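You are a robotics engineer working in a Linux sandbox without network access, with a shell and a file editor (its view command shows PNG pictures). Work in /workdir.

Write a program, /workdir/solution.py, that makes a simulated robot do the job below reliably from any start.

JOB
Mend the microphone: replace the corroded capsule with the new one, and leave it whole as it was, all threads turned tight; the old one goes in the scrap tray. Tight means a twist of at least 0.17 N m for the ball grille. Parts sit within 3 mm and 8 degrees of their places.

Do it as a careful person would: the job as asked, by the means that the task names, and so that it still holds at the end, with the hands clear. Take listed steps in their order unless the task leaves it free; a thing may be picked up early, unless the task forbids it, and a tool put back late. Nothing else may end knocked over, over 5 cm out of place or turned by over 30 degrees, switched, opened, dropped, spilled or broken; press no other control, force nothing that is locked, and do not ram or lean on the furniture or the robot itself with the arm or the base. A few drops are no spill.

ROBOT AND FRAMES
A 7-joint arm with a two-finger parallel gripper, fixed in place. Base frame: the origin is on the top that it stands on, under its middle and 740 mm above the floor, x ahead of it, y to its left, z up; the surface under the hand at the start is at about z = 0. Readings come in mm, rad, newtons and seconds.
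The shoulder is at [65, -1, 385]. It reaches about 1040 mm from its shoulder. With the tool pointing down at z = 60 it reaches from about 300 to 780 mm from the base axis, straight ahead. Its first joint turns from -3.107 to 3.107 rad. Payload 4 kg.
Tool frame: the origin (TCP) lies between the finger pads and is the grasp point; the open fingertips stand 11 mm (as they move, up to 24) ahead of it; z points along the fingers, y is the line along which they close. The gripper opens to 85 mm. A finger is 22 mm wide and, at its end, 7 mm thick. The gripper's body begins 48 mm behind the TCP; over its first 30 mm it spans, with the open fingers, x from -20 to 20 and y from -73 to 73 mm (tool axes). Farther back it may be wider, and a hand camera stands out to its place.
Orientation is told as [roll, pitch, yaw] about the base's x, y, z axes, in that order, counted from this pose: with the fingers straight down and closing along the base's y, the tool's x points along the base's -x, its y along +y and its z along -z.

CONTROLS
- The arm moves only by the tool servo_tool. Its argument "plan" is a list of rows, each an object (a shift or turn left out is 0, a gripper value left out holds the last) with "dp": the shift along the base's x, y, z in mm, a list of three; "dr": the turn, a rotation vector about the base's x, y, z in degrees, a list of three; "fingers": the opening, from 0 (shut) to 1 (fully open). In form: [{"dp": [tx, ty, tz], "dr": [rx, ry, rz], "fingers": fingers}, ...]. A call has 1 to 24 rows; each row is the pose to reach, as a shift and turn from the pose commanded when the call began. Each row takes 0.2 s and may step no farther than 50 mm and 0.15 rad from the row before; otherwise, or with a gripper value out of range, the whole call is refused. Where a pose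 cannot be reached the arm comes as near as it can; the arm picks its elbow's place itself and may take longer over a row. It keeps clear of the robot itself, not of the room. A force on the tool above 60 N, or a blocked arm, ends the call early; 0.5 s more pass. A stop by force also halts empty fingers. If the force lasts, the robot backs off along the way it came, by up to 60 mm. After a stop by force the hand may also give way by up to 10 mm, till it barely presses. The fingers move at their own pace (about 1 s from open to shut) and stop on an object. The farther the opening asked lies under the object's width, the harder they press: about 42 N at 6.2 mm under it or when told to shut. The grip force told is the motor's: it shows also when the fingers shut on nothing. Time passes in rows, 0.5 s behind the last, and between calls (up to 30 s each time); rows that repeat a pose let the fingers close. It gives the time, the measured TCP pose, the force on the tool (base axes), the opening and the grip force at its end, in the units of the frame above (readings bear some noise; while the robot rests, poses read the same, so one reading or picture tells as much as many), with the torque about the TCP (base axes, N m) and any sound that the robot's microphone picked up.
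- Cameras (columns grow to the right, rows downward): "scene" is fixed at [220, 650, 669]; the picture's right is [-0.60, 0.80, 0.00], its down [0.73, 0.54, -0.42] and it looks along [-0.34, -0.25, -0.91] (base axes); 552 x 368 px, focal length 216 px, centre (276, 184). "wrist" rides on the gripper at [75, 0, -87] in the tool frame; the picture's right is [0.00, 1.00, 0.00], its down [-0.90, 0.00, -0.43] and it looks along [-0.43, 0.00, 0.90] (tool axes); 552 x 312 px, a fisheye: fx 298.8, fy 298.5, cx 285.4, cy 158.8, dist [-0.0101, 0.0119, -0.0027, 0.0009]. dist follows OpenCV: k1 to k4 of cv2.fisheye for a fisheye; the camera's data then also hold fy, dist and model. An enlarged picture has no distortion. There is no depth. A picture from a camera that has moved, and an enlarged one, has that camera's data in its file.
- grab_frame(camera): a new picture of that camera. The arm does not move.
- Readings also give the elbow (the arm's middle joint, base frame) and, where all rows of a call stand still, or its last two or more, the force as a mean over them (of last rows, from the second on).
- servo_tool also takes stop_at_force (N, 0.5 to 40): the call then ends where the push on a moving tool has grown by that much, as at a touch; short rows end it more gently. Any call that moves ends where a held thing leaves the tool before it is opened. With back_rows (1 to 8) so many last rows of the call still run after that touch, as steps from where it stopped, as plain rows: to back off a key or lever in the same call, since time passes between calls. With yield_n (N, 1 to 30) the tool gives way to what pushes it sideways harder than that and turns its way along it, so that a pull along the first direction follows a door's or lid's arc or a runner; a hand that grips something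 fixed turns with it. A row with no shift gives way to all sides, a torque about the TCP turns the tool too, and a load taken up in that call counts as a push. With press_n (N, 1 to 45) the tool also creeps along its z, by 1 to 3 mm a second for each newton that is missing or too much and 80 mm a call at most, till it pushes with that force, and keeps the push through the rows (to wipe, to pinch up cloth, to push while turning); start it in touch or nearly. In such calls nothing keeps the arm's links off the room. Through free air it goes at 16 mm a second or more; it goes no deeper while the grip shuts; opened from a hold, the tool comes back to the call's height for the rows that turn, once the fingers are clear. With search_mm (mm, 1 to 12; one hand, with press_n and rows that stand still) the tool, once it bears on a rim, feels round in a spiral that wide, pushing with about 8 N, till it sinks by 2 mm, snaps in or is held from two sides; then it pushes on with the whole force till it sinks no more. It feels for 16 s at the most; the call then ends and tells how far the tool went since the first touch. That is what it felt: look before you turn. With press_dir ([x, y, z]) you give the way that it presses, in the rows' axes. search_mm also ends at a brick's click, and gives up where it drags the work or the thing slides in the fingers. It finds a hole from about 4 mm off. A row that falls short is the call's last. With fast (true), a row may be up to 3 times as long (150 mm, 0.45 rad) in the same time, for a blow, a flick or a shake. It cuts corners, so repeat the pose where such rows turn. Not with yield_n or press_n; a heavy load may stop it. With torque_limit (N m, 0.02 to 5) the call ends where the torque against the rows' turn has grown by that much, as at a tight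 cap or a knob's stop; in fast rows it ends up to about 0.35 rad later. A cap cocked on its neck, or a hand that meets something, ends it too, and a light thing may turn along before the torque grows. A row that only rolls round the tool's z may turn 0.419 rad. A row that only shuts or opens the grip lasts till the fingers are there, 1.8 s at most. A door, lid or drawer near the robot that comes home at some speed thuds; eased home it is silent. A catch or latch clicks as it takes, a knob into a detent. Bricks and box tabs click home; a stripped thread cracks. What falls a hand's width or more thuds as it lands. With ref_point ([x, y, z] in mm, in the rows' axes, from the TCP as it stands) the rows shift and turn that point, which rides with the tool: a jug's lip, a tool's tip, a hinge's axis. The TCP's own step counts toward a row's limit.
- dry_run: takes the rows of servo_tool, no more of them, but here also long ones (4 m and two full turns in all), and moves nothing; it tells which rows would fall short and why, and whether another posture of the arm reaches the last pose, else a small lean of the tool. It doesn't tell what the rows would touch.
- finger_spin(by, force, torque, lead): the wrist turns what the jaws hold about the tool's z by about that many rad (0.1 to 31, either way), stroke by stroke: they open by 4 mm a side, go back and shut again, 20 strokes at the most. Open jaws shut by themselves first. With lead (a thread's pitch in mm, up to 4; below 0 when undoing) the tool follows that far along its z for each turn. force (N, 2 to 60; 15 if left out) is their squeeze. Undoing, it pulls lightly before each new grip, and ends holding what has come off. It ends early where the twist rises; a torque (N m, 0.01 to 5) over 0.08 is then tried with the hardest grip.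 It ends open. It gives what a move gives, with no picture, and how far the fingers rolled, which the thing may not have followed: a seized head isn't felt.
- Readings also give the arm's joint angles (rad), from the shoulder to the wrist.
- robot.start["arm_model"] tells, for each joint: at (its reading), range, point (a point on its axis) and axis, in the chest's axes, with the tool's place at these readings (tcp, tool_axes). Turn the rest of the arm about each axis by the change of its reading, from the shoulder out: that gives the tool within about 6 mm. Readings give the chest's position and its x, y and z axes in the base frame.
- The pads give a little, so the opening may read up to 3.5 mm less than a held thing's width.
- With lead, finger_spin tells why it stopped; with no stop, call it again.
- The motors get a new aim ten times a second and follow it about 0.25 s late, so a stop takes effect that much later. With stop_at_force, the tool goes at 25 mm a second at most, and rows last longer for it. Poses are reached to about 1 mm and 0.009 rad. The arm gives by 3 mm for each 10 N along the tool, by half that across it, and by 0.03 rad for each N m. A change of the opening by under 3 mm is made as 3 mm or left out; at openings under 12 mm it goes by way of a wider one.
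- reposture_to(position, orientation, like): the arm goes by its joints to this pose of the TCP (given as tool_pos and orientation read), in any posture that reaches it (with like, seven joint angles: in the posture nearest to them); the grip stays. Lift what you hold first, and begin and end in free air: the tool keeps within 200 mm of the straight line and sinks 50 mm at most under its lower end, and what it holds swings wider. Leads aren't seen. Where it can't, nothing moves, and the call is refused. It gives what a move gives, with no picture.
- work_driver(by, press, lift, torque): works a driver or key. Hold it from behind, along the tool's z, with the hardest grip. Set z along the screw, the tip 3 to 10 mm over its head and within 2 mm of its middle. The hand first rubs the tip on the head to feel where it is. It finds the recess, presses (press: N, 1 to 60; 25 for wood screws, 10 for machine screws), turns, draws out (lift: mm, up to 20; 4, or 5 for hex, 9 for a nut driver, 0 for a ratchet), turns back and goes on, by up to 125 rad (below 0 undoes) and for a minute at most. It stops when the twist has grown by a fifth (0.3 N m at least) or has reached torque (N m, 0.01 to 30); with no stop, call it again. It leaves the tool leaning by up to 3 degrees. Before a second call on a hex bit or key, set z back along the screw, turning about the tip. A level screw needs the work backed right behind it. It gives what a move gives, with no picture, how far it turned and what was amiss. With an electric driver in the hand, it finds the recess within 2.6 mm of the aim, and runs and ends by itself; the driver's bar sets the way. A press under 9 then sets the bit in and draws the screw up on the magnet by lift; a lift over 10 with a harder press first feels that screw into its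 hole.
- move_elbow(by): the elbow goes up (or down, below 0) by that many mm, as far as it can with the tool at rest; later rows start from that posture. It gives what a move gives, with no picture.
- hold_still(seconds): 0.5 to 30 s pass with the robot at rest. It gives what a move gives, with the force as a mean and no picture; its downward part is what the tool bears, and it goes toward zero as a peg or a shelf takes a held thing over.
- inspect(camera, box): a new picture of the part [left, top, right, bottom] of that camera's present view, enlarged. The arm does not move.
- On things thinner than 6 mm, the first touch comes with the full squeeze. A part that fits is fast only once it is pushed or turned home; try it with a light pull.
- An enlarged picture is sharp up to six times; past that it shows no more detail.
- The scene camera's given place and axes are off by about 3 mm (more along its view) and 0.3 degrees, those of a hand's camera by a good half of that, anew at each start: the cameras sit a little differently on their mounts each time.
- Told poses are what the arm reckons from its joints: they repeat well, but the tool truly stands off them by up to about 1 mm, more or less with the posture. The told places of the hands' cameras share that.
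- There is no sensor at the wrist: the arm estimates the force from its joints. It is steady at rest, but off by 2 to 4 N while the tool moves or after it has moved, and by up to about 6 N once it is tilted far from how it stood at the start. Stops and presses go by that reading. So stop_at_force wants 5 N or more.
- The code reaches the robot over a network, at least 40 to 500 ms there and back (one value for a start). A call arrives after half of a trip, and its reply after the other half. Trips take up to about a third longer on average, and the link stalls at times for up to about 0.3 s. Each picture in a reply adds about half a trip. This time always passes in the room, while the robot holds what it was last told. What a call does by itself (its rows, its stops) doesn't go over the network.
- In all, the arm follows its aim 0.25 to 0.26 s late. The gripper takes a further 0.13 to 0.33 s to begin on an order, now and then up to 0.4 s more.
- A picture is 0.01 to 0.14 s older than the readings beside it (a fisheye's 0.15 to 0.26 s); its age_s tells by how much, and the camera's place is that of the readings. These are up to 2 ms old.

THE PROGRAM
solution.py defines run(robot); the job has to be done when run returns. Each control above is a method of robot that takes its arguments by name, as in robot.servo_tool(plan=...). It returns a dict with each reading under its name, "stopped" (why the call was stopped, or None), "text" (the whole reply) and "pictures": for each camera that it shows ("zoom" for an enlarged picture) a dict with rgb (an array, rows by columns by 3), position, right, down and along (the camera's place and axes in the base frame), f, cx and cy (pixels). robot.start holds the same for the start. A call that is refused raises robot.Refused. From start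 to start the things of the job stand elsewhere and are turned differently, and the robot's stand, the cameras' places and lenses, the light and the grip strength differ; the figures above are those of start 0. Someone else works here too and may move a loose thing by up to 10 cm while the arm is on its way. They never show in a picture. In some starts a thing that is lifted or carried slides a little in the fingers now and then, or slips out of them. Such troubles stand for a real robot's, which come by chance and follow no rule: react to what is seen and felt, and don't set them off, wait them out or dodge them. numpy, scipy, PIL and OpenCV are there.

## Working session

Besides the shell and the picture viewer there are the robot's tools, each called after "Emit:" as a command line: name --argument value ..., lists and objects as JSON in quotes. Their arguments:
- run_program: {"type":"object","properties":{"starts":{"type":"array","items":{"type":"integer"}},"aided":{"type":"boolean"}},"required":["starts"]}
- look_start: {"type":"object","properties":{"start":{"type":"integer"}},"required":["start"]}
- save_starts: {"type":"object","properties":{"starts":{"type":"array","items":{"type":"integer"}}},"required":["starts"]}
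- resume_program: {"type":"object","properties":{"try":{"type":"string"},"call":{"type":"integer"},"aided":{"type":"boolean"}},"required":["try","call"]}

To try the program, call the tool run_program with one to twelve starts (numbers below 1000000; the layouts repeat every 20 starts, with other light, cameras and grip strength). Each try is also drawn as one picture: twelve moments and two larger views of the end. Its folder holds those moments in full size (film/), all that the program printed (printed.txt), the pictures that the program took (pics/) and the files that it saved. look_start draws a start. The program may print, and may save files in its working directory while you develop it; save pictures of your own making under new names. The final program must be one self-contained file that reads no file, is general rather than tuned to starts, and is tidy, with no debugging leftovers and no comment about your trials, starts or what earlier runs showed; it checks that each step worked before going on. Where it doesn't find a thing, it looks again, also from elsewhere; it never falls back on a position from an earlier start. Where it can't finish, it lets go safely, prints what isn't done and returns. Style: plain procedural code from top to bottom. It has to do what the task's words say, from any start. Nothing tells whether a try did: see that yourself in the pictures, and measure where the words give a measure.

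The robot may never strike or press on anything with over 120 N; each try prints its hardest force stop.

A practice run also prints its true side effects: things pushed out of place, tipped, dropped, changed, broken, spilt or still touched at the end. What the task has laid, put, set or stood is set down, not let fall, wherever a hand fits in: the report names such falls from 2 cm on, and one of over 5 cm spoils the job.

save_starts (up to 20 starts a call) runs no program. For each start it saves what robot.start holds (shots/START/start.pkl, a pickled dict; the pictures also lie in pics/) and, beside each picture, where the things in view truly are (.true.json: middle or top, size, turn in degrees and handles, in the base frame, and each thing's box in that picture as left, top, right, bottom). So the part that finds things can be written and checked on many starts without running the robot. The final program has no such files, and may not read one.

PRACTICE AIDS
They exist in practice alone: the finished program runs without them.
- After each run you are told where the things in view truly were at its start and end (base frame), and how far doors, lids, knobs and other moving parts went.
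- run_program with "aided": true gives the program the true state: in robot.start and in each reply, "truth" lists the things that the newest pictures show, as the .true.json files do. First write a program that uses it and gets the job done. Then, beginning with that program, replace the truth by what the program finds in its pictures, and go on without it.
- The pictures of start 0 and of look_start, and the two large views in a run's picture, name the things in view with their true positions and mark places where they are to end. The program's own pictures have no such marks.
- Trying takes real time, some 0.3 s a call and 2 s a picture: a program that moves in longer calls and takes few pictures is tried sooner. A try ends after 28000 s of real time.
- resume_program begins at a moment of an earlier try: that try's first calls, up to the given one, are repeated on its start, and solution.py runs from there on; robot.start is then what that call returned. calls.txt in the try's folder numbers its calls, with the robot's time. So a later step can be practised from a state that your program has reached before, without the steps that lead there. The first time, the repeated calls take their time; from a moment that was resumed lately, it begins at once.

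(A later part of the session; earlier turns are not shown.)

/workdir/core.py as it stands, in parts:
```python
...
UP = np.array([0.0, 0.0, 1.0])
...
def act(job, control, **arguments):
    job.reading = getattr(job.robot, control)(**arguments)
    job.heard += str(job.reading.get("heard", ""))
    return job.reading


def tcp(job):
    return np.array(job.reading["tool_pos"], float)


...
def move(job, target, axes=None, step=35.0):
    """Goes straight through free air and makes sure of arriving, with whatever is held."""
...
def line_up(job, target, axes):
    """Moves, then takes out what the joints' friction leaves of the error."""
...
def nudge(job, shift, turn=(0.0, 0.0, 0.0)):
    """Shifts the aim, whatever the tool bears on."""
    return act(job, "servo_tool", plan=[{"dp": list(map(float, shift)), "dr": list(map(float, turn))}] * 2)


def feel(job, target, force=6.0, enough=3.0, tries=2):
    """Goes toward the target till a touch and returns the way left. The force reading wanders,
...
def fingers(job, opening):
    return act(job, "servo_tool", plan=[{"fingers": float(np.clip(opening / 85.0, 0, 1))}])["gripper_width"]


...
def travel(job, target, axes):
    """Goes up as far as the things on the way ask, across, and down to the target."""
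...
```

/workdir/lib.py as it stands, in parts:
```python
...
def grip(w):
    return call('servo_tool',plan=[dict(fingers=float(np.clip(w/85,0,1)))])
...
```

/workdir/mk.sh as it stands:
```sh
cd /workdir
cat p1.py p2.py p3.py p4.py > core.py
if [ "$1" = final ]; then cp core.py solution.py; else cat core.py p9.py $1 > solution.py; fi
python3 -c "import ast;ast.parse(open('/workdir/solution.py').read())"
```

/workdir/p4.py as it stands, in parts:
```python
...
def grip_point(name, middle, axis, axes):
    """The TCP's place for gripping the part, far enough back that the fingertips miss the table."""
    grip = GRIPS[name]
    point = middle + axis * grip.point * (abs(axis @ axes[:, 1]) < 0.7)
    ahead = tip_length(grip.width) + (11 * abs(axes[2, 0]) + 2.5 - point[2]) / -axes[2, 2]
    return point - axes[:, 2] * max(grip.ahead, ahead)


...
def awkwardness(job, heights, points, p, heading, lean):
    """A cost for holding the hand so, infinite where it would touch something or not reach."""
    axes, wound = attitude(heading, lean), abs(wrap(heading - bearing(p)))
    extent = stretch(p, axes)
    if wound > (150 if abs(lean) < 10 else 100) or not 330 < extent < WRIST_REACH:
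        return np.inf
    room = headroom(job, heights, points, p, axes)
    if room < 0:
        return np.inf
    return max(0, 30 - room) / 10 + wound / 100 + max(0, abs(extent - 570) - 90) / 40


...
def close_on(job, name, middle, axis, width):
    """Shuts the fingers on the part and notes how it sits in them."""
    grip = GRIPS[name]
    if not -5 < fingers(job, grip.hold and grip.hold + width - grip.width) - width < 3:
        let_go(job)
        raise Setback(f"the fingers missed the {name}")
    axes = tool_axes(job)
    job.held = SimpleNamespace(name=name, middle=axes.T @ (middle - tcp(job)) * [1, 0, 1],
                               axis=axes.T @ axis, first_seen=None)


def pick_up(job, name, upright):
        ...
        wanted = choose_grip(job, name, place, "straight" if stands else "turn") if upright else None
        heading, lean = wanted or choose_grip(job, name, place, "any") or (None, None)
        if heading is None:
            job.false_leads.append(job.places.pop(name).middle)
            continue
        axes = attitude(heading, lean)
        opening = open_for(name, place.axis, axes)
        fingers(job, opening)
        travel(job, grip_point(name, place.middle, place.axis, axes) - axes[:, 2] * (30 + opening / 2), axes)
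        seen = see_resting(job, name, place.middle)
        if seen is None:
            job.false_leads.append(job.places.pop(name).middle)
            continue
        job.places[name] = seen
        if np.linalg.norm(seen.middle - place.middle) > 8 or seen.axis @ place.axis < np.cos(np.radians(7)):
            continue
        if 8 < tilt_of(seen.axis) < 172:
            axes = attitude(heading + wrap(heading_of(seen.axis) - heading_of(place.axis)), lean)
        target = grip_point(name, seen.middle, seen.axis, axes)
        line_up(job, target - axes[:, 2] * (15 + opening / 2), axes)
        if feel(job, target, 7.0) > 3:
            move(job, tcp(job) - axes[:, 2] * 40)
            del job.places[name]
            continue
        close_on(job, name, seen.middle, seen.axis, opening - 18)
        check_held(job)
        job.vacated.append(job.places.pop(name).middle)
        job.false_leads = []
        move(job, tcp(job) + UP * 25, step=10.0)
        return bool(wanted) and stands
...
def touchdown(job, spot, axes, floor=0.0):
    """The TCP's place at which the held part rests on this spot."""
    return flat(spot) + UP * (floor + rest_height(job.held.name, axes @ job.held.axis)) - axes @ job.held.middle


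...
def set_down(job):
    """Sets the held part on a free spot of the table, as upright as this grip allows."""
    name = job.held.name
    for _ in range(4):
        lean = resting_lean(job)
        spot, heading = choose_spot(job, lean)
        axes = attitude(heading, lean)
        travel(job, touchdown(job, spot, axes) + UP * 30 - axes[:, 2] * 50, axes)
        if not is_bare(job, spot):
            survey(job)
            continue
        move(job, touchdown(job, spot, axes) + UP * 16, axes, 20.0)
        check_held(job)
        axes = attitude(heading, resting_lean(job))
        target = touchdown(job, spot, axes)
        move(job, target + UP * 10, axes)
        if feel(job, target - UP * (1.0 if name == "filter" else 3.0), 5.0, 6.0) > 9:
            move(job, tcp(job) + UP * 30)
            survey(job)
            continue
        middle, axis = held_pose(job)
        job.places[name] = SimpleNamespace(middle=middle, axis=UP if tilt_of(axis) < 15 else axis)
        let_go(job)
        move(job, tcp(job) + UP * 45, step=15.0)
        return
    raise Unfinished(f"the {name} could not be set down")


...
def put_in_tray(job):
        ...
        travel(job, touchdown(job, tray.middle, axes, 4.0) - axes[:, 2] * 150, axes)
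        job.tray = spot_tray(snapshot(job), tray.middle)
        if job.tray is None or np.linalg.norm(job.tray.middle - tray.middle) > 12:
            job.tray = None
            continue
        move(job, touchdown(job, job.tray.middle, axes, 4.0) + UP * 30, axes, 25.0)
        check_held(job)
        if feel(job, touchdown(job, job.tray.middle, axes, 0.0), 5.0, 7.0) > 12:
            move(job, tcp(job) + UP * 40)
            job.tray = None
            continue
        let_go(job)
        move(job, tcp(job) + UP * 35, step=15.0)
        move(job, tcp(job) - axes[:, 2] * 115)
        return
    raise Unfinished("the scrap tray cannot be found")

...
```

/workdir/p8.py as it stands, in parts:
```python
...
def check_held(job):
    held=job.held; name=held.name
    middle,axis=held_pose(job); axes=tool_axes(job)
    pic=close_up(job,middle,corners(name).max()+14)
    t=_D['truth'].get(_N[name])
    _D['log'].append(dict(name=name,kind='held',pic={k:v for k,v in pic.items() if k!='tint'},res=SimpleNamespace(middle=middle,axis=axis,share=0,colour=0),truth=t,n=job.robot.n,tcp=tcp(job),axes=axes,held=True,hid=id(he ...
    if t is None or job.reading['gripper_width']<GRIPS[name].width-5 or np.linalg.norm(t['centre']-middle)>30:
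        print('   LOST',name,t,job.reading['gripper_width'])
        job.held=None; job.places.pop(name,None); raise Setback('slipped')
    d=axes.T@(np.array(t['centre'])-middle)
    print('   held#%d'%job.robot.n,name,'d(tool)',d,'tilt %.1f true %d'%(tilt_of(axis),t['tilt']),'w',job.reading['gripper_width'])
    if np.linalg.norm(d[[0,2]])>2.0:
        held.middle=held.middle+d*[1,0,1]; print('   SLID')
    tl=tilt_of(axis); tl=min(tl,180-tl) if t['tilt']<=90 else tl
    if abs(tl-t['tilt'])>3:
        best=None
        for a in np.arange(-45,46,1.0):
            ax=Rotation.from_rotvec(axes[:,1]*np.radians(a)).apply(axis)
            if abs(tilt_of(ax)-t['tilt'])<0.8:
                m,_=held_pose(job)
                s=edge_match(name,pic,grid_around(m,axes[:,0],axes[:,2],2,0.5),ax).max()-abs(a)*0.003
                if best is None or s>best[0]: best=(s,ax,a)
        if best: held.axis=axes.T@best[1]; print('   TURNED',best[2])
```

Emit:
resume_program --try "017_start0" --call 43 --aided true

```text
start 0: the program ran to its end; ended at 243 s after 63 calls; force stops 0; side effects: none; picture: runs/020_start0/film.png
truly, at the start (base frame, mm): new capsule middle [223.0, 393.0, 12.0], turned -44.0 degrees; ball grille middle [100.0, 570.0, 145.0], turned -90.0 degrees; scrap tray top [191.0, 823.0, 4.0], turned -87.0 degrees
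truly, at the end (base frame, mm): pop filter middle [100.0, 571.0, 143.0], turned -89.0 degrees; new capsule middle [223.0, 393.0, 12.0], turned -44.0 degrees; ball grille middle [-25.0, 534.0, 27.0], turned 106.0 degrees; scrap tray top [191.0, 823.0, 4.0], turned -87.0 degrees; scrap tray middle [191.0, 823.0, 11.0], turned -87.0 degrees; leaflet middle [427.0, 701.0, 133.0], turned -94.0 degrees
d 22 [99.9, 569.2, 156.7] [0.1, -0.7, 0.6] w 32.5 gf 41.3 None None
   [99.9, 569.2, 156.7] [0.1, -0.8, 0.8] w 32.5 gf 40.9 None None
     [('pop filter', [100.0, 570.0, 143.0], 0, [33.0, 33.0, 24.0])]
  up [99.8, 569.6, 163.0] [-1.0, -1.2, -2.4] w 32.5 gf 40.2 None None
  up [99.6, 569.5, 168.5] [-1.6, -0.2, -1.4] w 32.5 gf 41.1 None None
  up [100.1, 569.6, 174.9] [-1.4, 0.3, -1.2] w 32.5 gf 40.7 None None
  up [99.9, 569.2, 180.4] [0.1, -1.0, -1.4] w 32.5 gf 40.6 None None
  up [99.5, 569.8, 186.6] [-0.6, -0.3, -0.8] w 32.5 gf 40.7 None None
     [('pop filter', [99.0, 570.0, 173.0], 0, [33.0, 33.0, 24.0]), ('corroded capsule', [100.0, 570.0, 131.0], 0, [24.0, 24.0, 37.0])]
   [99.6, 569.7, 186.5] [-0.5, -0.3, -0.8] w 32.5 gf 41.0 None None
  down [100.1, 568.9, 180.5] [-1.6, 0.0, -0.7] w 32.5 gf 40.9 None None
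  down [100.2, 569.5, 174.5] [-1.7, -1.6, 0.8] w 32.5 gf 40.7 None None
  down [100.2, 569.0, 168.6] [-1.1, -0.4, 0.7] w 32.5 gf 40.9 None None
  down [100.0, 569.2, 162.8] [-0.8, -1.2, 1.0] w 32.5 gf 41.2 None None
  down [100.2, 569.6, 156.7] [-1.0, -0.5, 0.0] w 32.5 gf 40.6 None None
     [('pop filter', [100.0, 570.0, 143.0], 0, [33.0, 33.0, 24.0])]
     [('pop filter', [100.0, 570.0, 143.0], 0, [33.0, 33.0, 24.0])]
closed 0 [99.3, 569.3, 156.7] [-0.3, -1.6, -0.5] w 32.5 gf 41.8 None None
   [99.3, 569.3, 156.7] [-0.4, -1.5, -0.6] w 32.5 gf 41.3 None None
     [('pop filter', [99.0, 570.0, 143.0], 0, [33.0, 33.0, 24.0])]
  up [99.2, 569.0, 162.6] [-0.3, -1.3, -1.5] w 32.5 gf 42.1 None None
  up [99.4, 569.4, 168.8] [-0.3, -0.9, -0.4] w 32.5 gf 41.9 None None
  up [99.5, 569.3, 174.7] [0.3, 0.4, -1.7] w 32.5 gf 42.3 None None
  up [99.7, 569.9, 180.3] [-0.1, -0.7, -0.8] w 32.5 gf 41.8 None None
  up [99.7, 569.8, 186.4] [-0.3, -1.1, -1.2] w 32.5 gf 42.0 None None
     [('pop filter', [99.0, 570.0, 173.0], 0, [33.0, 33.0, 24.0]), ('corroded capsule', [100.0, 570.0, 131.0], 0, [24.0, 24.0, 37.0])]
   [99.8, 569.7, 186.2] [-0.4, -1.1, -1.3] w 32.5 gf 41.4 None None
  down [99.6, 569.3, 180.0] [0.3, -0.5, 0.1] w 32.5 gf 41.8 None None
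  down [99.8, 569.8, 173.8] [-0.9, 0.0, 0.6] w 32.5 gf 41.8 None None
  down [99.6, 569.6, 168.7] [-0.6, -0.1, 0.2] w 32.5 gf 41.9 None None
  down [99.6, 570.0, 162.2] [-0.5, -1.3, -0.6] w 32.5 gf 41.9 None None
  down [99.8, 570.2, 156.6] [-0.2, -0.7, 1.3] w 32.5 gf 42.1 None None
     [('pop filter', [100.0, 571.0, 143.0], 0, [33.0, 33.0, 24.0])]
     [('pop filter', [100.0, 571.0, 143.0], 0, [33.0, 33.0, 24.0])]
```

```bash
cd /workdir; head -22 runs/020_start0/printed.txt; cat > m.py <<'E'

np.set_printoptions(precision=2,suppress=True,linewidth=200)
def rd(job,s):
    r=job.reading; print(s,r['tool_pos'],r['force'],'w',r['gripper_width'],'gf',r['grip_force'],r['stopped'],r.get('heard'))
def tr(job,p,n='pop filter'):
    r=job.robot.inspect(camera='wrist',box=[200,110,370,280])
    print('    ',[(t['name'],t['centre'],t['tilt'],t['size']) for t in r['truth'] if t['name'] in('pop filter','corroded capsule')])
def run(robot):
    job = SimpleNamespace(robot=robot, reading=robot.start, heard="", held=None,lens=None)
    mic=np.array([230.2,563,0]); 
    for o in (30.5,28,26,0):
        fingers(job,54)
        move(job,mic+UP*60); feel(job,mic+UP*26.5)
        fingers(job,o); rd(job,'closed %d'%o); act(job,'hold_still',seconds=1); rd(job,'  '); 
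        for k in range(2):
            nudge(job,UP*15); rd(job,'  up')
        act(job,'hold_still',seconds=3); rd(job,'  ');tr(job,0)
        for k in range(2):
            nudge(job,-UP*15); rd(job,'  down')
        fingers(job,54); tr(job,0)
E
cat core.py m.py > solution.py
```

```text
closed 27 [100.1, 569.4, 156.6] [0.2, -0.3, 1.0] w 32.5 gf 24.6 None None
   [100.1, 569.4, 156.6] [0.2, -0.3, 1.0] w 32.5 gf 24.6 None None
     [('pop filter', [100.0, 570.0, 143.0], 0, [33.0, 33.0, 24.0])]
  up [100.0, 568.9, 163.3] [-1.0, -1.4, -0.1] w 32.5 gf 24.0 None None
  up [99.9, 569.3, 168.4] [-0.7, -0.7, -0.3] w 32.5 gf 24.2 None None
  up [100.1, 569.6, 175.2] [-0.9, -0.8, -0.7] w 32.5 gf 24.3 None None
  up [100.1, 569.2, 181.2] [-0.7, -1.3, -1.4] w 32.5 gf 24.1 None None
  up [99.8, 569.6, 186.8] [-0.7, -1.1, -1.1] w 32.5 gf 23.9 None None
     [('pop filter', [100.0, 570.0, 173.0], 0, [33.0, 33.0, 24.0]), ('corroded capsule', [100.0, 570.0, 131.0], 0, [24.0, 24.0, 37.0])]
   [99.8, 569.4, 186.6] [-0.6, -1.1, -1.0] w 32.5 gf 25.0 None None
  down [100.1, 569.6, 180.7] [-0.1, -1.1, 1.1] w 32.5 gf 24.0 None None
  down [100.0, 569.4, 174.6] [-0.2, -0.1, -0.1] w 32.5 gf 23.6 None None
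  down [100.0, 569.7, 169.3] [-0.7, -0.5, -0.1] w 32.5 gf 25.0 None None
  down [100.2, 569.2, 162.1] [0.3, -0.5, 0.6] w 32.5 gf 24.0 None None
  down [100.2, 569.0, 156.8] [-1.1, 0.0, 1.2] w 32.5 gf 23.8 None None
     [('pop filter', [100.0, 570.0, 144.0], 0, [33.0, 33.0, 24.0])]
     [('pop filter', [100.0, 570.0, 143.0], 0, [33.0, 33.0, 24.0])]
closed 22 [99.9, 569.2, 156.7] [0.1, -0.7, 0.6] w 32.5 gf 41.3 None None
   [99.9, 569.2, 156.7] [0.1, -0.8, 0.8] w 32.5 gf 40.9 None None
     [('pop filter', [100.0, 570.0, 143.0], 0, [33.0, 33.0, 24.0])]
  up [99.8, 569.6, 163.0] [-1.0, -1.2, -2.4] w 32.5 gf 40.2 None None
  up [99.6, 569.5, 168.5] [-1.6, -0.2, -1.4] w 32.5 gf 41.1 None None
```

Emit:
resume_program --try "017_start0" --call 181 --aided true

```text
start 0: the program ran to its end; ended at 423 s after 52 calls; force stops 0; side effects: none; picture: runs/021_start0/film.png
truly, at the start (base frame, mm): new capsule middle [223.0, 393.0, 12.0], turned -44.0 degrees; ball grille middle [100.0, 570.0, 145.0], turned -90.0 degrees; scrap tray top [191.0, 823.0, 4.0], turned -87.0 degrees
truly, at the end (base frame, mm): pop filter middle [230.0, 564.0, 12.0], turned -99.0 degrees; new capsule middle [100.0, 570.0, 131.0], turned -15.0 degrees; ball grille middle [-25.0, 534.0, 27.0], turned 106.0 degrees; corroded capsule middle [175.0, 793.0, 16.0], turned -14.0 degrees; scrap tray top [191.0, 823.0, 4.0], turned -86.0 degrees; leaflet middle [427.0, 701.0, 133.0], turned -94.0 degrees; scrap tray middle [191.0, 823.0, 11.0], turned -86.0 degrees
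 w 29.7 gf 2.3 None None
   [229.5, 563.5, 26.6] [-0.2, -0.8, 0.1] w 29.7 gf 2.2 None None
  up [229.6, 563.1, 41.7] [-0.9, -0.3, -0.9] w 29.7 gf 2.2 None None
  up [229.2, 562.8, 56.2] [0.6, -0.4, -0.3] w 29.7 gf 1.8 None None
   [229.3, 562.8, 56.1] [0.6, -0.3, -0.3] w 29.7 gf 1.9 None None
     [('pop filter', [229.0, 564.0, 42.0], 0, [33.0, 33.0, 24.0])]
  down [230.1, 563.1, 41.2] [-0.5, -0.4, 0.4] w 29.7 gf 2.0 None None
  down [229.7, 563.8, 26.4] [-0.9, -0.8, 0.1] w 29.0 gf 2.2 None None
     [('pop filter', [230.0, 564.0, 12.0], 0, [33.0, 33.0, 24.0])]
closed 28 [229.7, 562.5, 26.5] [-1.0, -1.1, 0.0] w 29.0 gf 2.4 stopped in row 1: the held thing left the tool; the commanded pose is now the measured one None
   [229.7, 562.4, 26.5] [-1.0, -1.0, 0.0] w 29.0 gf 2.6 None None
  up [229.7, 562.0, 41.6] [-0.1, 0.1, -0.2] w 29.0 gf 2.1 None None
  up [229.5, 562.3, 56.2] [-0.2, 0.0, -0.5] w 29.0 gf 2.1 None None
   [229.6, 562.3, 56.1] [-0.3, -0.1, -0.5] w 29.0 gf 2.5 None None
     [('pop filter', [230.0, 564.0, 43.0], 0, [33.0, 33.0, 24.0])]
  down [229.7, 563.1, 41.8] [-0.5, -2.7, -0.9] w 29.0 gf 2.1 None None
  down [229.6, 563.1, 26.3] [-0.9, -0.7, 0.0] w 29.0 gf 2.3 None None
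     [('pop filter', [230.0, 565.0, 12.0], 0, [33.0, 33.0, 24.0])]
closed 26 [230.4, 563.7, 26.8] [-0.4, -0.7, 2.1] w 27.3 gf 4.1 None None
   [230.4, 563.7, 26.8] [-0.3, -0.5, 2.2] w 27.3 gf 4.0 None None
  up [230.1, 563.8, 41.3] [1.3, -0.2, -0.3] w 27.3 gf 4.2 None None
  up [230.3, 564.1, 56.2] [0.6, -0.7, -1.8] w 27.3 gf 4.3 None None
   [230.3, 564.1, 56.2] [0.8, -0.6, -1.8] w 27.3 gf 4.3 None None
     [('pop filter', [230.0, 565.0, 41.0], 0, [33.0, 33.0, 24.0])]
  down [229.9, 563.7, 41.3] [0.1, -1.3, 0.4] w 27.3 gf 4.4 None None
  down [230.0, 563.9, 26.4] [-0.2, -0.3, 1.3] w 27.3 gf 3.6 None None
     [('pop filter', [230.0, 565.0, 12.0], 0, [33.0, 33.0, 24.0])]
closed 0 [230.5, 563.5, 26.8] [-0.1, 0.2, 1.4] w 19.2 gf 41.7 None None
   [230.4, 563.4, 26.8] [0.2, 0.7, 1.8] w 19.2 gf 41.8 None None
  up [229.9, 563.1, 40.6] [0.1, -0.4, -0.6] w 19.2 gf 41.6 None None
  up [230.1, 562.7, 56.4] [1.1, 1.3, -1.1] w 19.2 gf 42.2 None None
   [230.0, 562.7, 56.2] [1.1, 1.1, -1.1] w 19.2 gf 41.7 None None
     [('pop filter', [230.0, 564.0, 42.0], 0, [33.0, 33.0, 24.0])]
  down [230.3, 563.0, 40.9] [0.2, -0.2, -0.4] w 19.2 gf 41.3 None None
  down [230.2, 563.0, 26.9] [0.4, -0.5, 0.7] w 19.2 gf 42.1 None None
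     [('pop filter', [230.0, 564.0, 12.0], 0, [33.0, 33.0, 24.0])]
```

```bash
cd /workdir; python3 - <<'E'
import re
s=open('p4.py').read()
s=s.replace("travel(job, grip_point(name, place.middle, place.axis, axes) - axes[:, 2] * (30 + opening / 2), axes)","travel(job, grip_point(name, place.middle, place.axis, axes) + UP * (20 + opening / 2), axes)")
s=s.replace("line_up(job, target - axes[:, 2] * (15 + opening / 2), axes)","line_up(job, target + UP * (10 + opening / 2), axes)")
s=s.replace("move(job, tcp(job) - axes[:, 2] * 40)","move(job, tcp(job) + UP * 40)")
s=s.replace("travel(job, touchdown(job, spot, axes) + UP * 30 - axes[:, 2] * 50, axes)","travel(job, touchdown(job, spot, axes) + UP * 70, axes)")
s=s.replace("not 330 < extent","not 370 < extent")
s=s.replace("""    if not -5 < fingers(job, grip.hold and grip.hold + width - grip.width) - width < 3:""","""    hold = 26.0 if name == "filter" and middle[2] > 100 else grip.hold
    if not -5 < fingers(job, hold and hold + width - grip.width) - width < 3:""")
open('p4.py','w').write(s)
s=open('p8.py').read()
s=s.replace("""    if np.linalg.norm(d[[0,2]])>2.0:
        held.middle=held.middle+d*[1,0,1]; print('   SLID')""","""    if not hasattr(held,'d0'): held.d0=d if np.linalg.norm(d)<3 else 0*d
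    if np.linalg.norm((d-held.d0)[[0,2]])>1.6:
        held.middle=held.middle+(d-held.d0)*[1,0,1]; print('   SLID',d-held.d0)""")
open('p8.py','w').write(s)
E
sh mk.sh p8.py
```

```text
(no output)
```

Emit:
run_program --starts '[3,4,5,6,7,8,9]' --aided true

```text
start 3: the program ran to its end; ended at 541 s after 230 calls; force stops 0; side effects: none; picture: runs/022_start3/film.png
truly, at the start (base frame, mm): new capsule middle [208.0, 463.0, 12.0], turned 63.0 degrees; ball grille middle [100.0, 570.0, 145.0], turned -90.0 degrees; scrap tray top [231.0, 577.0, 4.0], turned -22.0 degrees
truly, at the end (base frame, mm): ball grille middle [100.0, 570.0, 145.0], turned 92.0 degrees; corroded capsule middle [231.0, 574.0, 23.0], turned -102.0 degrees; scrap tray top [231.0, 578.0, 4.0], turned -22.0 degrees; scrap tray middle [231.0, 578.0, 11.0], turned -22.0 degrees; leaflet middle [439.0, 649.0, 133.0], turned -87.0 degrees
 131.47] tilt 1.2 sh 0.81 col 0.81 | true ([100.0, 570.0, 131.0], 0)
#169 t357 fit_filter [] q [ 1.36  0.84 -0.26  1.31  0.23  1.02 -0.16]
#169 t357 pick_up ['filter'] q [ 1.36  0.84 -0.26  1.31  0.23  1.02 -0.16]
   grip filter straight (110, 0) bearing 110
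   see#173 filter  [-113.06  474.89   10.99] tilt 2.3 sh 1.00 col 0.99 | true ([-114.0, 474.0, 12.0], 0)
   #177 t371 servo_tool stopped in row 1: the held thing left the tool; the commanded pose is now the measured one |   [-112.8, 474.8, 26.6] [2.5, 1.6, 0.1] 30.9
   held#178 filter d(tool) [-0.   -0.12 -0.  ] tilt 0.0 true 0 w 30.9
#179 t373 bring_over ['new capsule'] q [ 1.75  0.98 -0.27  1.64  0.41  0.58 -0.33]
   see#182 new capsule HELD [101.71 569.95 130.5 ] tilt 0.0 sh 0.90 col 0.82 | true ([100.0, 570.0, 131.0], 0)
   held#183 filter d(tool) [-0.4  -0.56 -0.3 ] tilt 0.1 true 0 w 31.2
   held#185 filter d(tool) [-0.22 -0.51 -0.3 ] tilt 0.1 true 0 w 31.2
   held#191 filter d(tool) [ 0.14 -1.34 -0.5 ] tilt 0.0 true 0 w 31.5
   sink over -0.5 [101.3 569.5 157.1] [2.3, 0.8, 1.0]
   see#196 filter  [102.16 569.95 141.71] tilt 1.1 sh 1.00 col 0.99 | true ([100.0, 570.0, 143.0], 0)
#196 t392 fit_grille [] q [ 1.35  0.83 -0.27  1.3   0.23  1.04 -0.16]
#196 t392 pick_up ['grille'] q [ 1.35  0.83 -0.27  1.3   0.23  1.04 -0.16]
   grip grille straight (98, 0) bearing 98
   see#200 grille  [-22.54 565.34  26.55] tilt 0.4 sh 0.87 col 0.92 | true ([-24.0, 565.0, 27.0], 0)
   held#207 grille d(tool) [-0.27 -1.1  -0.  ] tilt 0.0 true 0 w 51.3
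#208 t412 bring_over ['filter'] q [ 1.58  1.06 -0.26  1.37  0.33  0.75 -0.23]
   see#211 filter HELD [102.16 569.93 143.  ] tilt 0.0 sh 1.00 col 0.96 | true ([100.0, 570.0, 143.0], 0)
   held#212 grille d(tool) [ 0.06 -1.53 -0.1 ] tilt 0.1 true 0 w 51.3
   held#214 grille d(tool) [-0.08 -0.72 -0.2 ] tilt 0.1 true 0 w 51.3
   held#217 grille d(tool) [ 0.11 -0.75  0.69] tilt 0.4 true 0 w 51.3
   sink over 3.7 [100.7 569.5 150.4] [0.6, -0.1, 0.7]
#217 t424 screw_on [] q [ 1.37  0.9  -0.25  1.35  0.25  0.92 -0.19]
   #218 t488 finger_spin  |  15.708 [100.7, 570.0, 150.6] [1.4, 0.3, 0.1] 64.5
   #219 t526 finger_spin the twist at the wrist rose to the torque asked for |  3.142 [100.8, 570.1, 150.9] [1.7, 1.4, 1.2] 74.1
   twist [0.49 0.11]
   see#227 grille  [101.68 569.92 144.69] tilt 0.4 sh 0.94 col 0.93 | true ([100.0, 570.0, 145.0], 0)
The grille holds a twist of 0.49 N m.
The microphone is mended.
#227 t536 regroup [] q [ 1.34  0.83 -0.3   1.3   0.26  1.05 -0.18]
cpu 20

start 4: the program ran to its end; ended at 605 s after 261 calls; force stops 0; side effects: none; picture: runs/022_start4/film.png
truly, at the start (base frame, mm): new capsule middle [263.0, 434.0, 12.0], turned 91.0 degrees; ball grille middle [150.0, 570.0, 145.0], turned -90.0 degrees; scrap tray top [242.0, 732.0, 4.0], turned -77.0 degrees
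truly, at the end (base frame, mm): ball grille middle [150.0, 570.0, 145.0], turned -95.0 degrees; corroded capsule middle [245.0, 739.0, 23.0], turned -93.0 degrees; scrap tray top [242.0, 732.0, 4.0], turned -77.0 degrees; scrap tray middle [242.0, 732.0, 11.0], turned -77.0 degrees; leaflet middle [513.0, 470.0, 133.0], turned -104.0 degrees
ilt 0.3 true 3 w 30.8
   SLID [-0.35  1.18 -4.21]
   sink over 13.0 [150.4 571.8 166. ] [1.6, 1.0, 2.3]
#196 t403 bring_over ['new capsule'] q [ 1.34  0.84 -0.14  1.29  0.12  1.03 -0.09]
   see#199 new capsule HELD [151.08 571.51 130.5 ] tilt 0.0 sh 0.89 col 0.91 | true ([150.0, 570.0, 131.0], 0)
   held#200 filter d(tool) [-2.56  0.2  -0.6 ] tilt 0.3 true 3 w 32.1
   held#202 filter d(tool) [-2.49 -0.85  0.22] tilt 0.3 true 3 w 32.1
   held#208 filter d(tool) [-1.97 -1.02 -0.01] tilt 0.4 true 3 w 31.6
   sink over 17.0 [151.4 572.4 170. ] [0.9, -0.4, -0.8]
#209 t417 bring_over ['new capsule'] q [ 1.34  0.83 -0.14  1.28  0.13  1.03 -0.09]
   see#212 new capsule HELD [150.84 571.53 130.5 ] tilt 0.0 sh 0.90 col 0.91 | true ([150.0, 570.0, 131.0], 0)
   held#213 filter d(tool) [-2.12 -0.84 -0.28] tilt 0.6 true 2 w 31.6
   held#215 filter d(tool) [-2.6  -0.06 -0.9 ] tilt 0.2 true 3 w 31.6
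   held#221 filter d(tool) [-2.12 -0.82 -1.09] tilt 0.2 true 2 w 31.6
   sink over -0.1 [151.3 572.6 152.9] [1.8, -0.7, 1.0]
   see#226 filter  [151.4  571.52 142.45] tilt 1.8 sh 1.00 col 0.96 | true ([150.0, 570.0, 143.0], 0)
#226 t436 fit_grille [] q [ 1.34  0.83 -0.15  1.27  0.13  1.06 -0.1 ]
#226 t436 pick_up ['grille'] q [ 1.34  0.83 -0.15  1.27  0.13  1.06 -0.1 ]
   grip grille straight (93, 0) bearing 93
   see#230 grille  [ 26.18 566.99  26.15] tilt 0.8 sh 0.87 col 0.92 | true ([25.0, 566.0, 27.0], 0)
   held#237 grille d(tool) [-1.21 -0.   -0.01] tilt 0.0 true 0 w 50.0
#238 t456 bring_over ['filter'] q [ 1.54  1.04 -0.16  1.39  0.22  0.73 -0.15]
   see#241 filter HELD [151.5  571.44 143.  ] tilt 0.0 sh 1.00 col 0.98 | true ([150.0, 570.0, 143.0], 0)
   held#242 grille d(tool) [-1.17 -0.36 -5.61] tilt 0.1 true 0 w 49.7
   SLID [ 0.04 -0.36 -5.6 ]
   held#244 grille d(tool) [-0.5  -0.27  0.1 ] tilt 0.2 true 0 w 49.7
   held#247 grille d(tool) [-1.12 -0.97  0.3 ] tilt 0.1 true 3 w 49.7
   sink over 4.3 [151.2 572.3 146.1] [-0.2, -1.6, 3.5]
#247 t468 screw_on [] q [ 1.34  0.91 -0.13  1.32  0.13  0.93 -0.09]
   #248 t535 finger_spin  |  15.882 [150.0, 570.4, 145.9] [1.0, -0.1, 0.0] 73.7
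   #249 t589 finger_spin the twist at the wrist rose to the torque asked for |  6.301 [150.4, 570.6, 145.3] [1.4, -1.5, -0.6] 74.0
   twist [0.46 0.74]
   see#258 grille  [150.99 571.41 145.55] tilt 0.8 sh 0.86 col 0.92 | true ([150.0, 570.0, 145.0], 0)
The grille holds a twist of 0.46 N m.
The microphone is mended.
#258 t600 regroup [] q [ 1.26  0.84 -0.28  1.28  0.24  1.06 -0.16]
cpu 19

start 5: the program ran to its end; ended at 517 s after 234 calls; force stops 0; side effects: none; picture: runs/022_start5/film.png
truly, at the start (base frame, mm): new capsule middle [227.0, 508.0, 12.0], turned -158.0 degrees; ball grille middle [150.0, 520.0, 145.0], turned -90.0 degrees; scrap tray top [210.0, 665.0, 4.0], turned -102.0 degrees; scrap tray middle [210.0, 665.0, 11.0], turned -102.0 degrees
truly, at the end (base frame, mm): ball grille middle [150.0, 520.0, 145.0], turned 95.0 degrees; corroded capsule middle [211.0, 663.0, 23.0], turned -92.0 degrees; scrap tray top [211.0, 666.0, 4.0], turned -102.0 degrees; scrap tray middle [211.0, 666.0, 11.0], turned -102.0 degrees; leaflet middle [467.0, 402.0, 133.0], turned -106.0 degrees
 [] q [ 1.27  0.81 -0.21  1.53  0.2   0.81 -0.16]
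   #170 t341 servo_tool  | snap  [151.4, 519.6, 172.6] [-0.7, -2.9, 27.0] 0.0
   see#176 new capsule  [151.58 520.24 131.52] tilt 1.1 sh 0.81 col 0.87 | true ([150.0, 520.0, 131.0], 0)
#176 t348 fit_filter [] q [ 1.26  0.75 -0.23  1.5   0.19  0.91 -0.15]
#176 t348 pick_up ['filter'] q [ 1.26  0.75 -0.23  1.5   0.19  0.91 -0.15]
   grip filter straight (92, 0) bearing 92
   see#180 filter  [ 41.71 619.67  10.69] tilt 2.4 sh 1.00 col 0.99 | true ([40.0, 620.0, 12.0], 0)
   held#184 filter d(tool) [ 0.23 -0.66 -0.  ] tilt 0.0 true 0 w 30.7
#185 t360 bring_over ['new capsule'] q [ 1.5   1.15 -0.22  1.14  0.26  0.89 -0.16]
   see#188 new capsule HELD [151.39 519.55 130.5 ] tilt 0.0 sh 0.93 col 0.76 | true ([150.0, 520.0, 131.0], 0)
   held#189 filter d(tool) [-0.38 -0.21  0.3 ] tilt 0.3 true 0 w 30.7
   held#191 filter d(tool) [ 0.02 -0.54  0.99] tilt 0.5 true 1 w 30.7
   held#194 filter d(tool) [ 0.75 -0.91 -0.4 ] tilt 0.2 true 0 w 30.7
   sink over -0.4 [150.7 518.7 156.9] [-2.4, 1.1, 0.1]
   see#199 filter  [151.34 519.56 142.28] tilt 1.6 sh 0.98 col 0.99 | true ([150.0, 520.0, 143.0], 0)
#199 t375 fit_grille [] q [ 1.26  0.73 -0.23  1.49  0.19  0.94 -0.15]
#199 t375 pick_up ['grille'] q [ 1.26  0.73 -0.23  1.49  0.19  0.94 -0.15]
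   grip grille straight (94, 0) bearing 94
   see#203 grille  [ 26.14 499.47  26.54] tilt 0.6 sh 0.91 col 0.93 | true ([25.0, 500.0, 27.0], 0)
   held#210 grille d(tool) [ 0.41 -0.84 -0.  ] tilt 0.0 true 0 w 49.9
#211 t393 bring_over ['filter'] q [ 1.51  0.95 -0.21  1.66  0.32  0.56 -0.26]
   see#214 filter HELD [151.33 519.71 143.  ] tilt 0.0 sh 0.99 col 0.97 | true ([150.0, 520.0, 143.0], 0)
   held#215 grille d(tool) [ 1.05 -1.27 -0.1 ] tilt 0.0 true 0 w 49.9
   held#217 grille d(tool) [ 1.03 -0.86 -0.6 ] tilt 0.0 true 0 w 49.9
   held#220 grille d(tool) [ 0.68 -0.5  -0.2 ] tilt 0.1 true 0 w 49.9
   sink over 2.8 [150.3 518.8 149.5] [0.4, 0.1, -0.5]
#220 t404 screw_on [] q [ 1.26  0.81 -0.22  1.54  0.22  0.81 -0.17]
   #221 t471 finger_spin  |  15.882 [150.5, 519.5, 148.3] [-0.1, 0.4, 0.0] 73.7
   #222 t500 finger_spin the twist at the wrist rose to the torque asked for |  2.513 [151.0, 519.2, 148.2] [0.4, -0.1, -0.8] 73.9
   twist [0.6  0.11]
   see#231 grille  [151.32 519.68 144.93] tilt 0.4 sh 0.96 col 0.98 | true ([150.0, 520.0, 145.0], 0)
The grille holds a twist of 0.60 N m.
The microphone is mended.
#231 t513 regroup [] q [ 1.25  0.73 -0.24  1.49  0.2   0.95 -0.15]
cpu 22

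start 6: the program ran to its end; ended at 616 s after 239 calls; force stops 0; side effects: none; picture: runs/022_start6/film.png
truly, at the start (base frame, mm): new capsule middle [56.0, 493.0, 12.0], turned 16.0 degrees; ball grille middle [200.0, 570.0, 145.0], turned -90.0 degrees; scrap tray top [306.0, 437.0, 4.0], turned 150.0 degrees; leaflet middle [568.0, 504.0, 133.0], turned -87.0 degrees; scrap tray middle [306.0, 437.0, 11.0], turned 150.0 degrees
truly, at the end (base frame, mm): ball grille middle [200.0, 570.0, 145.0], turned 91.0 degrees; corroded capsule middle [307.0, 437.0, 23.0], turned -106.0 degrees; scrap tray top [306.0, 437.0, 4.0], turned 150.0 degrees; scrap tray middle [306.0, 437.0, 11.0], turned 150.0 degrees; leaflet middle [568.0, 504.0, 133.0], turned -87.0 degrees
psule [] q [ 1.21  0.92 -0.23  1.28  0.22  0.96 -0.15]
   #171 t412 servo_tool  | snap  [200.2, 569.7, 172.9] [-0.2, -2.5, 17.3] 0.0
   see#177 new capsule  [200.38 569.91 130.4 ] tilt 0.8 sh 0.87 col 0.84 | true ([200.0, 570.0, 131.0], 0)
#177 t419 fit_filter [] q [ 1.21  0.87 -0.24  1.25  0.21  1.05 -0.14]
#177 t419 pick_up ['filter'] q [ 1.21  0.87 -0.24  1.25  0.21  1.05 -0.14]
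   grip filter straight (65, 0) bearing 65
   see#181 filter  [331.26 579.53  10.88] tilt 2.7 sh 1.00 col 0.99 | true ([331.0, 580.0, 12.0], 0)
   held#185 filter d(tool) [-0.6  -0.58 -0.  ] tilt 0.0 true 0 w 30.9
#186 t436 bring_over ['new capsule'] q [ 1.06  1.18 -0.17  1.04  0.19  0.93 -0.1 ]
   see#189 new capsule HELD [200.36 569.65 130.5 ] tilt 0.0 sh 0.96 col 0.81 | true ([200.0, 570.0, 131.0], 0)
   held#190 filter d(tool) [0.21 1.04 0.2 ] tilt 0.2 true 0 w 30.9
   held#192 filter d(tool) [-0.49  0.29  0.2 ] tilt 0.2 true 0 w 30.9
   held#198 filter d(tool) [ 0.27 -0.32  0.1 ] tilt 0.1 true 0 w 31.5
   sink over 0.1 [200.3 569.9 157. ] [-0.5, -0.2, 3.3]
   see#203 filter  [200.9  569.64 142.45] tilt 1.6 sh 1.00 col 0.99 | true ([200.0, 570.0, 143.0], 0)
#203 t460 fit_grille [] q [ 1.21  0.85 -0.24  1.23  0.21  1.08 -0.13]
#203 t460 pick_up ['grille'] q [ 1.21  0.85 -0.24  1.23  0.21  1.08 -0.13]
   grip grille straight (89, 0) bearing 89
   see#207 grille  [ 75.57 610.19  26.39] tilt 0.7 sh 0.90 col 0.92 | true ([75.0, 611.0, 27.0], 0)
   held#213 grille d(tool) [ 0.68  0.49 -0.  ] tilt 0.0 true 0 w 50.1
#214 t481 bring_over ['filter'] q [ 1.43  1.13 -0.24  1.19  0.28  0.86 -0.17]
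   see#217 filter HELD [200.93 569.71 143.  ] tilt 0.0 sh 1.00 col 0.96 | true ([200.0, 570.0, 143.0], 0)
   held#218 grille d(tool) [ 0.77 -0.07 -0.2 ] tilt 0.1 true 0 w 50.1
   held#220 grille d(tool) [ 0.55 -0.53 -0.3 ] tilt 0.1 true 0 w 50.1
   held#226 grille d(tool) [0.31 0.17 1.1 ] tilt 0.4 true 0 w 50.1
   sink over 4.1 [199.8 569.8 151.1] [-0.1, -1.0, -0.3]
#226 t499 screw_on [] q [ 1.21  0.93 -0.23  1.28  0.21  0.96 -0.13]
   #227 t567 finger_spin  |  15.882 [199.9, 570.0, 149.9] [0.0, -0.6, 0.1] 73.5
   #228 t595 finger_spin the twist at the wrist rose to the torque asked for |  2.496 [200.1, 570.3, 150.0] [0.3, 0.2, 1.1] 74.1
   twist [0.59 0.  ]
   see#236 grille  [200.39 569.72 145.34] tilt 0.4 sh 0.90 col 0.97 | true ([200.0, 570.0, 145.0], 0)
The grille holds a twist of 0.59 N m.
The microphone is mended.
#236 t610 regroup [] q [ 1.21  0.85 -0.24  1.23  0.2   1.08 -0.14]
cpu 21

start 7: the program ran to its end; ended at 547 s after 245 calls; force stops 0; side effects: none; picture: runs/022_start7/film.png
truly, at the start (base frame, mm): new capsule middle [126.0, 548.0, 12.0], turned 10.0 degrees; ball grille middle [200.0, 570.0, 145.0], turned -90.0 degrees; scrap tray top [253.0, 424.0, 4.0], turned 43.0 degrees
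truly, at the end (base frame, mm): ball grille middle [200.0, 570.0, 145.0], turned 120.0 degrees; corroded capsule middle [253.0, 424.0, 23.0], turned -102.0 degrees; scrap tray top [253.0, 424.0, 4.0], turned 43.0 degrees; scrap tray middle [253.0, 424.0, 11.0], turned 43.0 degrees; leaflet middle [537.0, 502.0, 133.0], turned -87.0 degrees
#184 filter d(tool) [1.37 0.82 0.  ] tilt 0.0 true 0 w 30.9
#185 t377 bring_over ['new capsule'] q [ 1.28  1.19 -0.43  1.13  0.5   0.93  1.54]
   #186 t378 servo_tool stopped in row 1: the held thing left the tool; the commanded pose is now the measured one |   [121.0, 617.4, 67.9] [0.4, 0.2, -1.7] 30.9
   held#187 filter d(tool) [ 0.98  0.76 -0.2 ] tilt 0.0 true 0 w 30.9
   see#190 new capsule HELD [200.5 569.1 130.5] tilt 0.0 sh 0.91 col 0.84 | true ([200.0, 570.0, 131.0], 0)
   held#191 filter d(tool) [ 1.09 -0.46  0.2 ] tilt 0.1 true 0 w 30.9
   held#193 filter d(tool) [ 1.85 -0.44  0.2 ] tilt 0.1 true 0 w 30.9
   held#198 filter d(tool) [ 0.83 -0.32  0.8 ] tilt 0.1 true 0 w 32.0
   sink over 0.8 [200.1 569.2 157.9] [-0.1, 1.0, 2.5]
   see#203 filter  [201.51 571.08 143.61] tilt 5.4 sh 0.91 col 0.97 | true ([200.0, 571.0, 143.0], 0)
Setback: the filter does not sit right.
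#203 t396 regroup [] q [ 1.29  0.84 -0.06  1.24  0.04  1.06 -0.03]
#206 t400 fit_filter [] q [ 1.29  0.72 -0.07  1.04  0.05  1.37 -0.03]
   see#210 filter  [201.49 571.09 143.07] tilt 4.2 sh 0.91 col 0.98 | true ([200.0, 571.0, 143.0], 0)
#210 t405 fit_grille [] q [ 1.29  0.84 -0.07  1.24  0.06  1.07 -0.04]
#210 t405 pick_up ['grille'] q [ 1.29  0.84 -0.07  1.24  0.06  1.07 -0.04]
   grip grille straight (34, 0) bearing 64
   see#214 grille  [330.51 563.25  26.21] tilt 0.7 sh 0.98 col 0.91 | true ([330.0, 564.0, 27.0], 0)
   held#220 grille d(tool) [-0.82 -0.67 -0.  ] tilt 0.0 true 0 w 50.0
#221 t421 bring_over ['filter'] q [ 1.16  1.13  0.1   1.12 -0.11  0.89 -0.45]
   see#224 filter HELD [201.61 570.32 143.  ] tilt 0.0 sh 1.00 col 0.94 | true ([200.0, 571.0, 143.0], 0)
   held#225 grille d(tool) [-0.16 -0.23  3.5 ] tilt 0.2 true 1 w 50.0
   SLID [0.66 0.44 3.5 ]
   held#227 grille d(tool) [-0.67 -0.47 -0.9 ] tilt 0.1 true 1 w 50.0
   held#230 grille d(tool) [-0.44  0.01 -0.  ] tilt 0.1 true 0 w 50.0
   sink over 3.0 [199.9 569.6 154.2] [0.5, -0.1, 1.2]
#230 t432 screw_on [] q [ 1.3   0.91 -0.05  1.28  0.05  0.96 -0.03]
   #231 t500 finger_spin  |  15.882 [200.0, 570.0, 153.7] [-0.3, 0.8, -1.7] 74.1
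   #232 t529 finger_spin the twist at the wrist rose to the torque asked for |  2.496 [199.7, 569.7, 154.4] [0.3, 0.2, -0.1] 74.1
   twist [0.54 0.69]
   see#242 grille  [201.12 570.31 146.29] tilt 1.4 sh 0.63 col 0.96 | true ([200.0, 570.0, 145.0], 0)
The grille holds a twist of 0.54 N m.
The microphone is mended.
#242 t543 regroup [] q [ 1.21  0.85 -0.23  1.23  0.19  1.08 -0.13]
cpu 29

start 8: the program ran to its end; ended at 570 s after 243 calls; force stops 0; side effects: none; picture: runs/022_start8/film.png
truly, at the start (base frame, mm): new capsule middle [317.0, 497.0, 12.0], turned 92.0 degrees; ball grille middle [150.0, 570.0, 145.0], turned -90.0 degrees; scrap tray top [254.0, 655.0, 4.0], turned 1.0 degrees; leaflet middle [542.0, 481.0, 133.0], turned -96.0 degrees
truly, at the end (base frame, mm): ball grille middle [150.0, 570.0, 145.0], turned 124.0 degrees; corroded capsule middle [256.0, 654.0, 23.0], turned -97.0 degrees; scrap tray top [255.0, 655.0, 4.0], turned 1.0 degrees; scrap tray middle [255.0, 655.0, 11.0], turned 1.0 degrees
 1.32  0.17  0.93 -0.12]
   #175 t385 servo_tool  | snap  [149.9, 570.5, 172.8] [0.0, -1.4, 15.7] 0.0
   see#181 new capsule  [150.   570.57 130.93] tilt 1.0 sh 0.88 col 0.85 | true ([150.0, 570.0, 131.0], 0)
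#181 t391 fit_filter [] q [ 1.32  0.84 -0.18  1.3   0.16  1.02 -0.11]
#181 t391 pick_up ['filter'] q [ 1.32  0.84 -0.18  1.3   0.16  1.02 -0.11]
   grip filter straight (56, 0) bearing 71
   see#185 filter  [250.15 549.66  11.06] tilt 2.0 sh 1.00 col 0.99 | true ([250.0, 549.0, 12.0], 0)
   held#189 filter d(tool) [-0.72  0.54 -0.  ] tilt 0.0 true 0 w 30.4
#190 t405 bring_over ['new capsule'] q [ 1.2   1.06 -0.07  1.33  0.09  0.75 -0.32]
   see#193 new capsule HELD [149.83 570.32 130.5 ] tilt 0.0 sh 0.94 col 0.76 | true ([150.0, 570.0, 131.0], 0)
   held#194 filter d(tool) [-0.38  1.17  0.7 ] tilt 0.1 true 0 w 30.4
   held#196 filter d(tool) [-0.85  0.74  0.3 ] tilt 0.1 true 0 w 30.4
   held#201 filter d(tool) [-0.87  0.75  1.99] tilt 0.3 true 0 w 31.9
   SLID [-0.15  0.21  1.99]
   sink over 0.0 [149.4 571.  159.5] [0.9, -0.7, 0.9]
   see#206 filter  [150.26 570.33 141.61] tilt 0.7 sh 1.00 col 1.00 | true ([150.0, 570.0, 143.0], 0)
#206 t423 fit_grille [] q [ 1.31  0.83 -0.2   1.27  0.17  1.05 -0.12]
#206 t423 pick_up ['grille'] q [ 1.31  0.83 -0.2   1.27  0.17  1.05 -0.12]
   grip grille straight (64, 0) bearing 94
   see#210 grille  [ 25.24 566.04  26.77] tilt 0.9 sh 0.90 col 0.96 | true ([25.0, 566.0, 27.0], 0)
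   held#217 grille d(tool) [ 0.31  0.23 -0.  ] tilt 0.0 true 0 w 49.9
#218 t443 bring_over ['filter'] q [ 1.57  1.04 -0.1   1.4   0.12  0.72 -0.61]
   see#221 filter HELD [150.11 570.91 143.  ] tilt 0.0 sh 1.00 col 0.99 | true ([150.0, 570.0, 143.0], 0)
   held#222 grille d(tool) [-1.28  0.49  0.2 ] tilt 0.1 true 0 w 49.9
   held#224 grille d(tool) [-0.65 -0.02 -0.2 ] tilt 0.1 true 0 w 49.9
   held#230 grille d(tool) [-0.54  0.68 -0.  ] tilt 0.0 true 0 w 49.9
   sink over 3.0 [149.4 570.5 150.2] [0.0, 1.5, 0.1]
#230 t458 screw_on [] q [ 1.31  0.9  -0.19  1.32  0.18  0.93 -0.13]
   #231 t525 finger_spin  |  15.882 [149.0, 569.8, 148.5] [0.2, 0.3, -1.5] 73.7
   #232 t553 finger_spin the twist at the wrist rose to the torque asked for |  2.513 [149.1, 569.8, 148.7] [0.7, 0.9, -1.8] 73.9
   twist [0.55 0.11]
   see#240 grille  [150.12 570.86 147.09] tilt 0.6 sh 0.72 col 0.97 | true ([150.0, 570.0, 145.0], 0)
The grille holds a twist of 0.55 N m.
The microphone is mended.
#240 t565 regroup [] q [ 1.29  0.83 -0.24  1.27  0.21  1.06 -0.14]
cpu 25

start 9: the program ran to its end; ended at 45 s after 42 calls; force stops 0; side effects: none; picture: runs/022_start9/film.png
truly, at the start (base frame, mm): new capsule middle [191.0, 660.0, 12.0], turned -7.0 degrees; ball grille middle [100.0, 570.0, 145.0], turned -90.0 degrees; scrap tray top [125.0, 826.0, 4.0], turned -122.0 degrees
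truly, at the end (base frame, mm): new capsule middle [191.0, 660.0, 12.0], turned -7.0 degrees; ball grille middle [100.0, 570.0, 145.0], turned -90.0 degrees; scrap tray top [125.0, 826.0, 4.0], turned -122.0 degrees
#0 t0 find_microphone [] q [ 2.59  0.41  0.68  1.35 -0.25  1.47  1.22]
Setback: the arm cannot get there.
#4 t7 regroup [] q [ 2.53  0.84  1.59  1.43 -0.85  1.68  2.43]
#7 t10 find_microphone [] q [ 2.54  0.9   1.55  1.53 -0.91  1.59  2.48]
Setback: the arm cannot get there.
#11 t14 regroup [] q [ 2.53  0.9   1.55  1.53 -0.91  1.59  2.48]
#14 t17 find_microphone [] q [ 2.54  0.91  1.55  1.53 -0.9   1.58  2.48]
Setback: the arm cannot get there.
#18 t21 regroup [] q [ 2.53  0.9   1.55  1.52 -0.9   1.58  2.49]
#21 t24 find_microphone [] q [ 2.53  0.9   1.55  1.52 -0.9   1.58  2.49]
Setback: the arm cannot get there.
#25 t28 regroup [] q [ 2.53  0.9   1.55  1.52 -0.9   1.58  2.49]
#28 t31 find_microphone [] q [ 2.53  0.9   1.55  1.53 -0.9   1.58  2.49]
Setback: the arm cannot get there.
#32 t35 regroup [] q [ 2.53  0.9   1.55  1.53 -0.9   1.58  2.49]
#35 t38 find_microphone [] q [ 2.53  0.92  1.58  1.53 -0.92  1.61  2.51]
Setback: the arm cannot get there.
Stopped: all attempts failed. Not done: find the microphone, unscrew the grille, take off the pop filter, put the old capsule in the tray, fit the new capsule, put the pop filter back, screw the grille tight.
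#39 t42 regroup [] q [ 2.53  0.92  1.58  1.53 -0.92  1.61  2.51]
cpu 4
```

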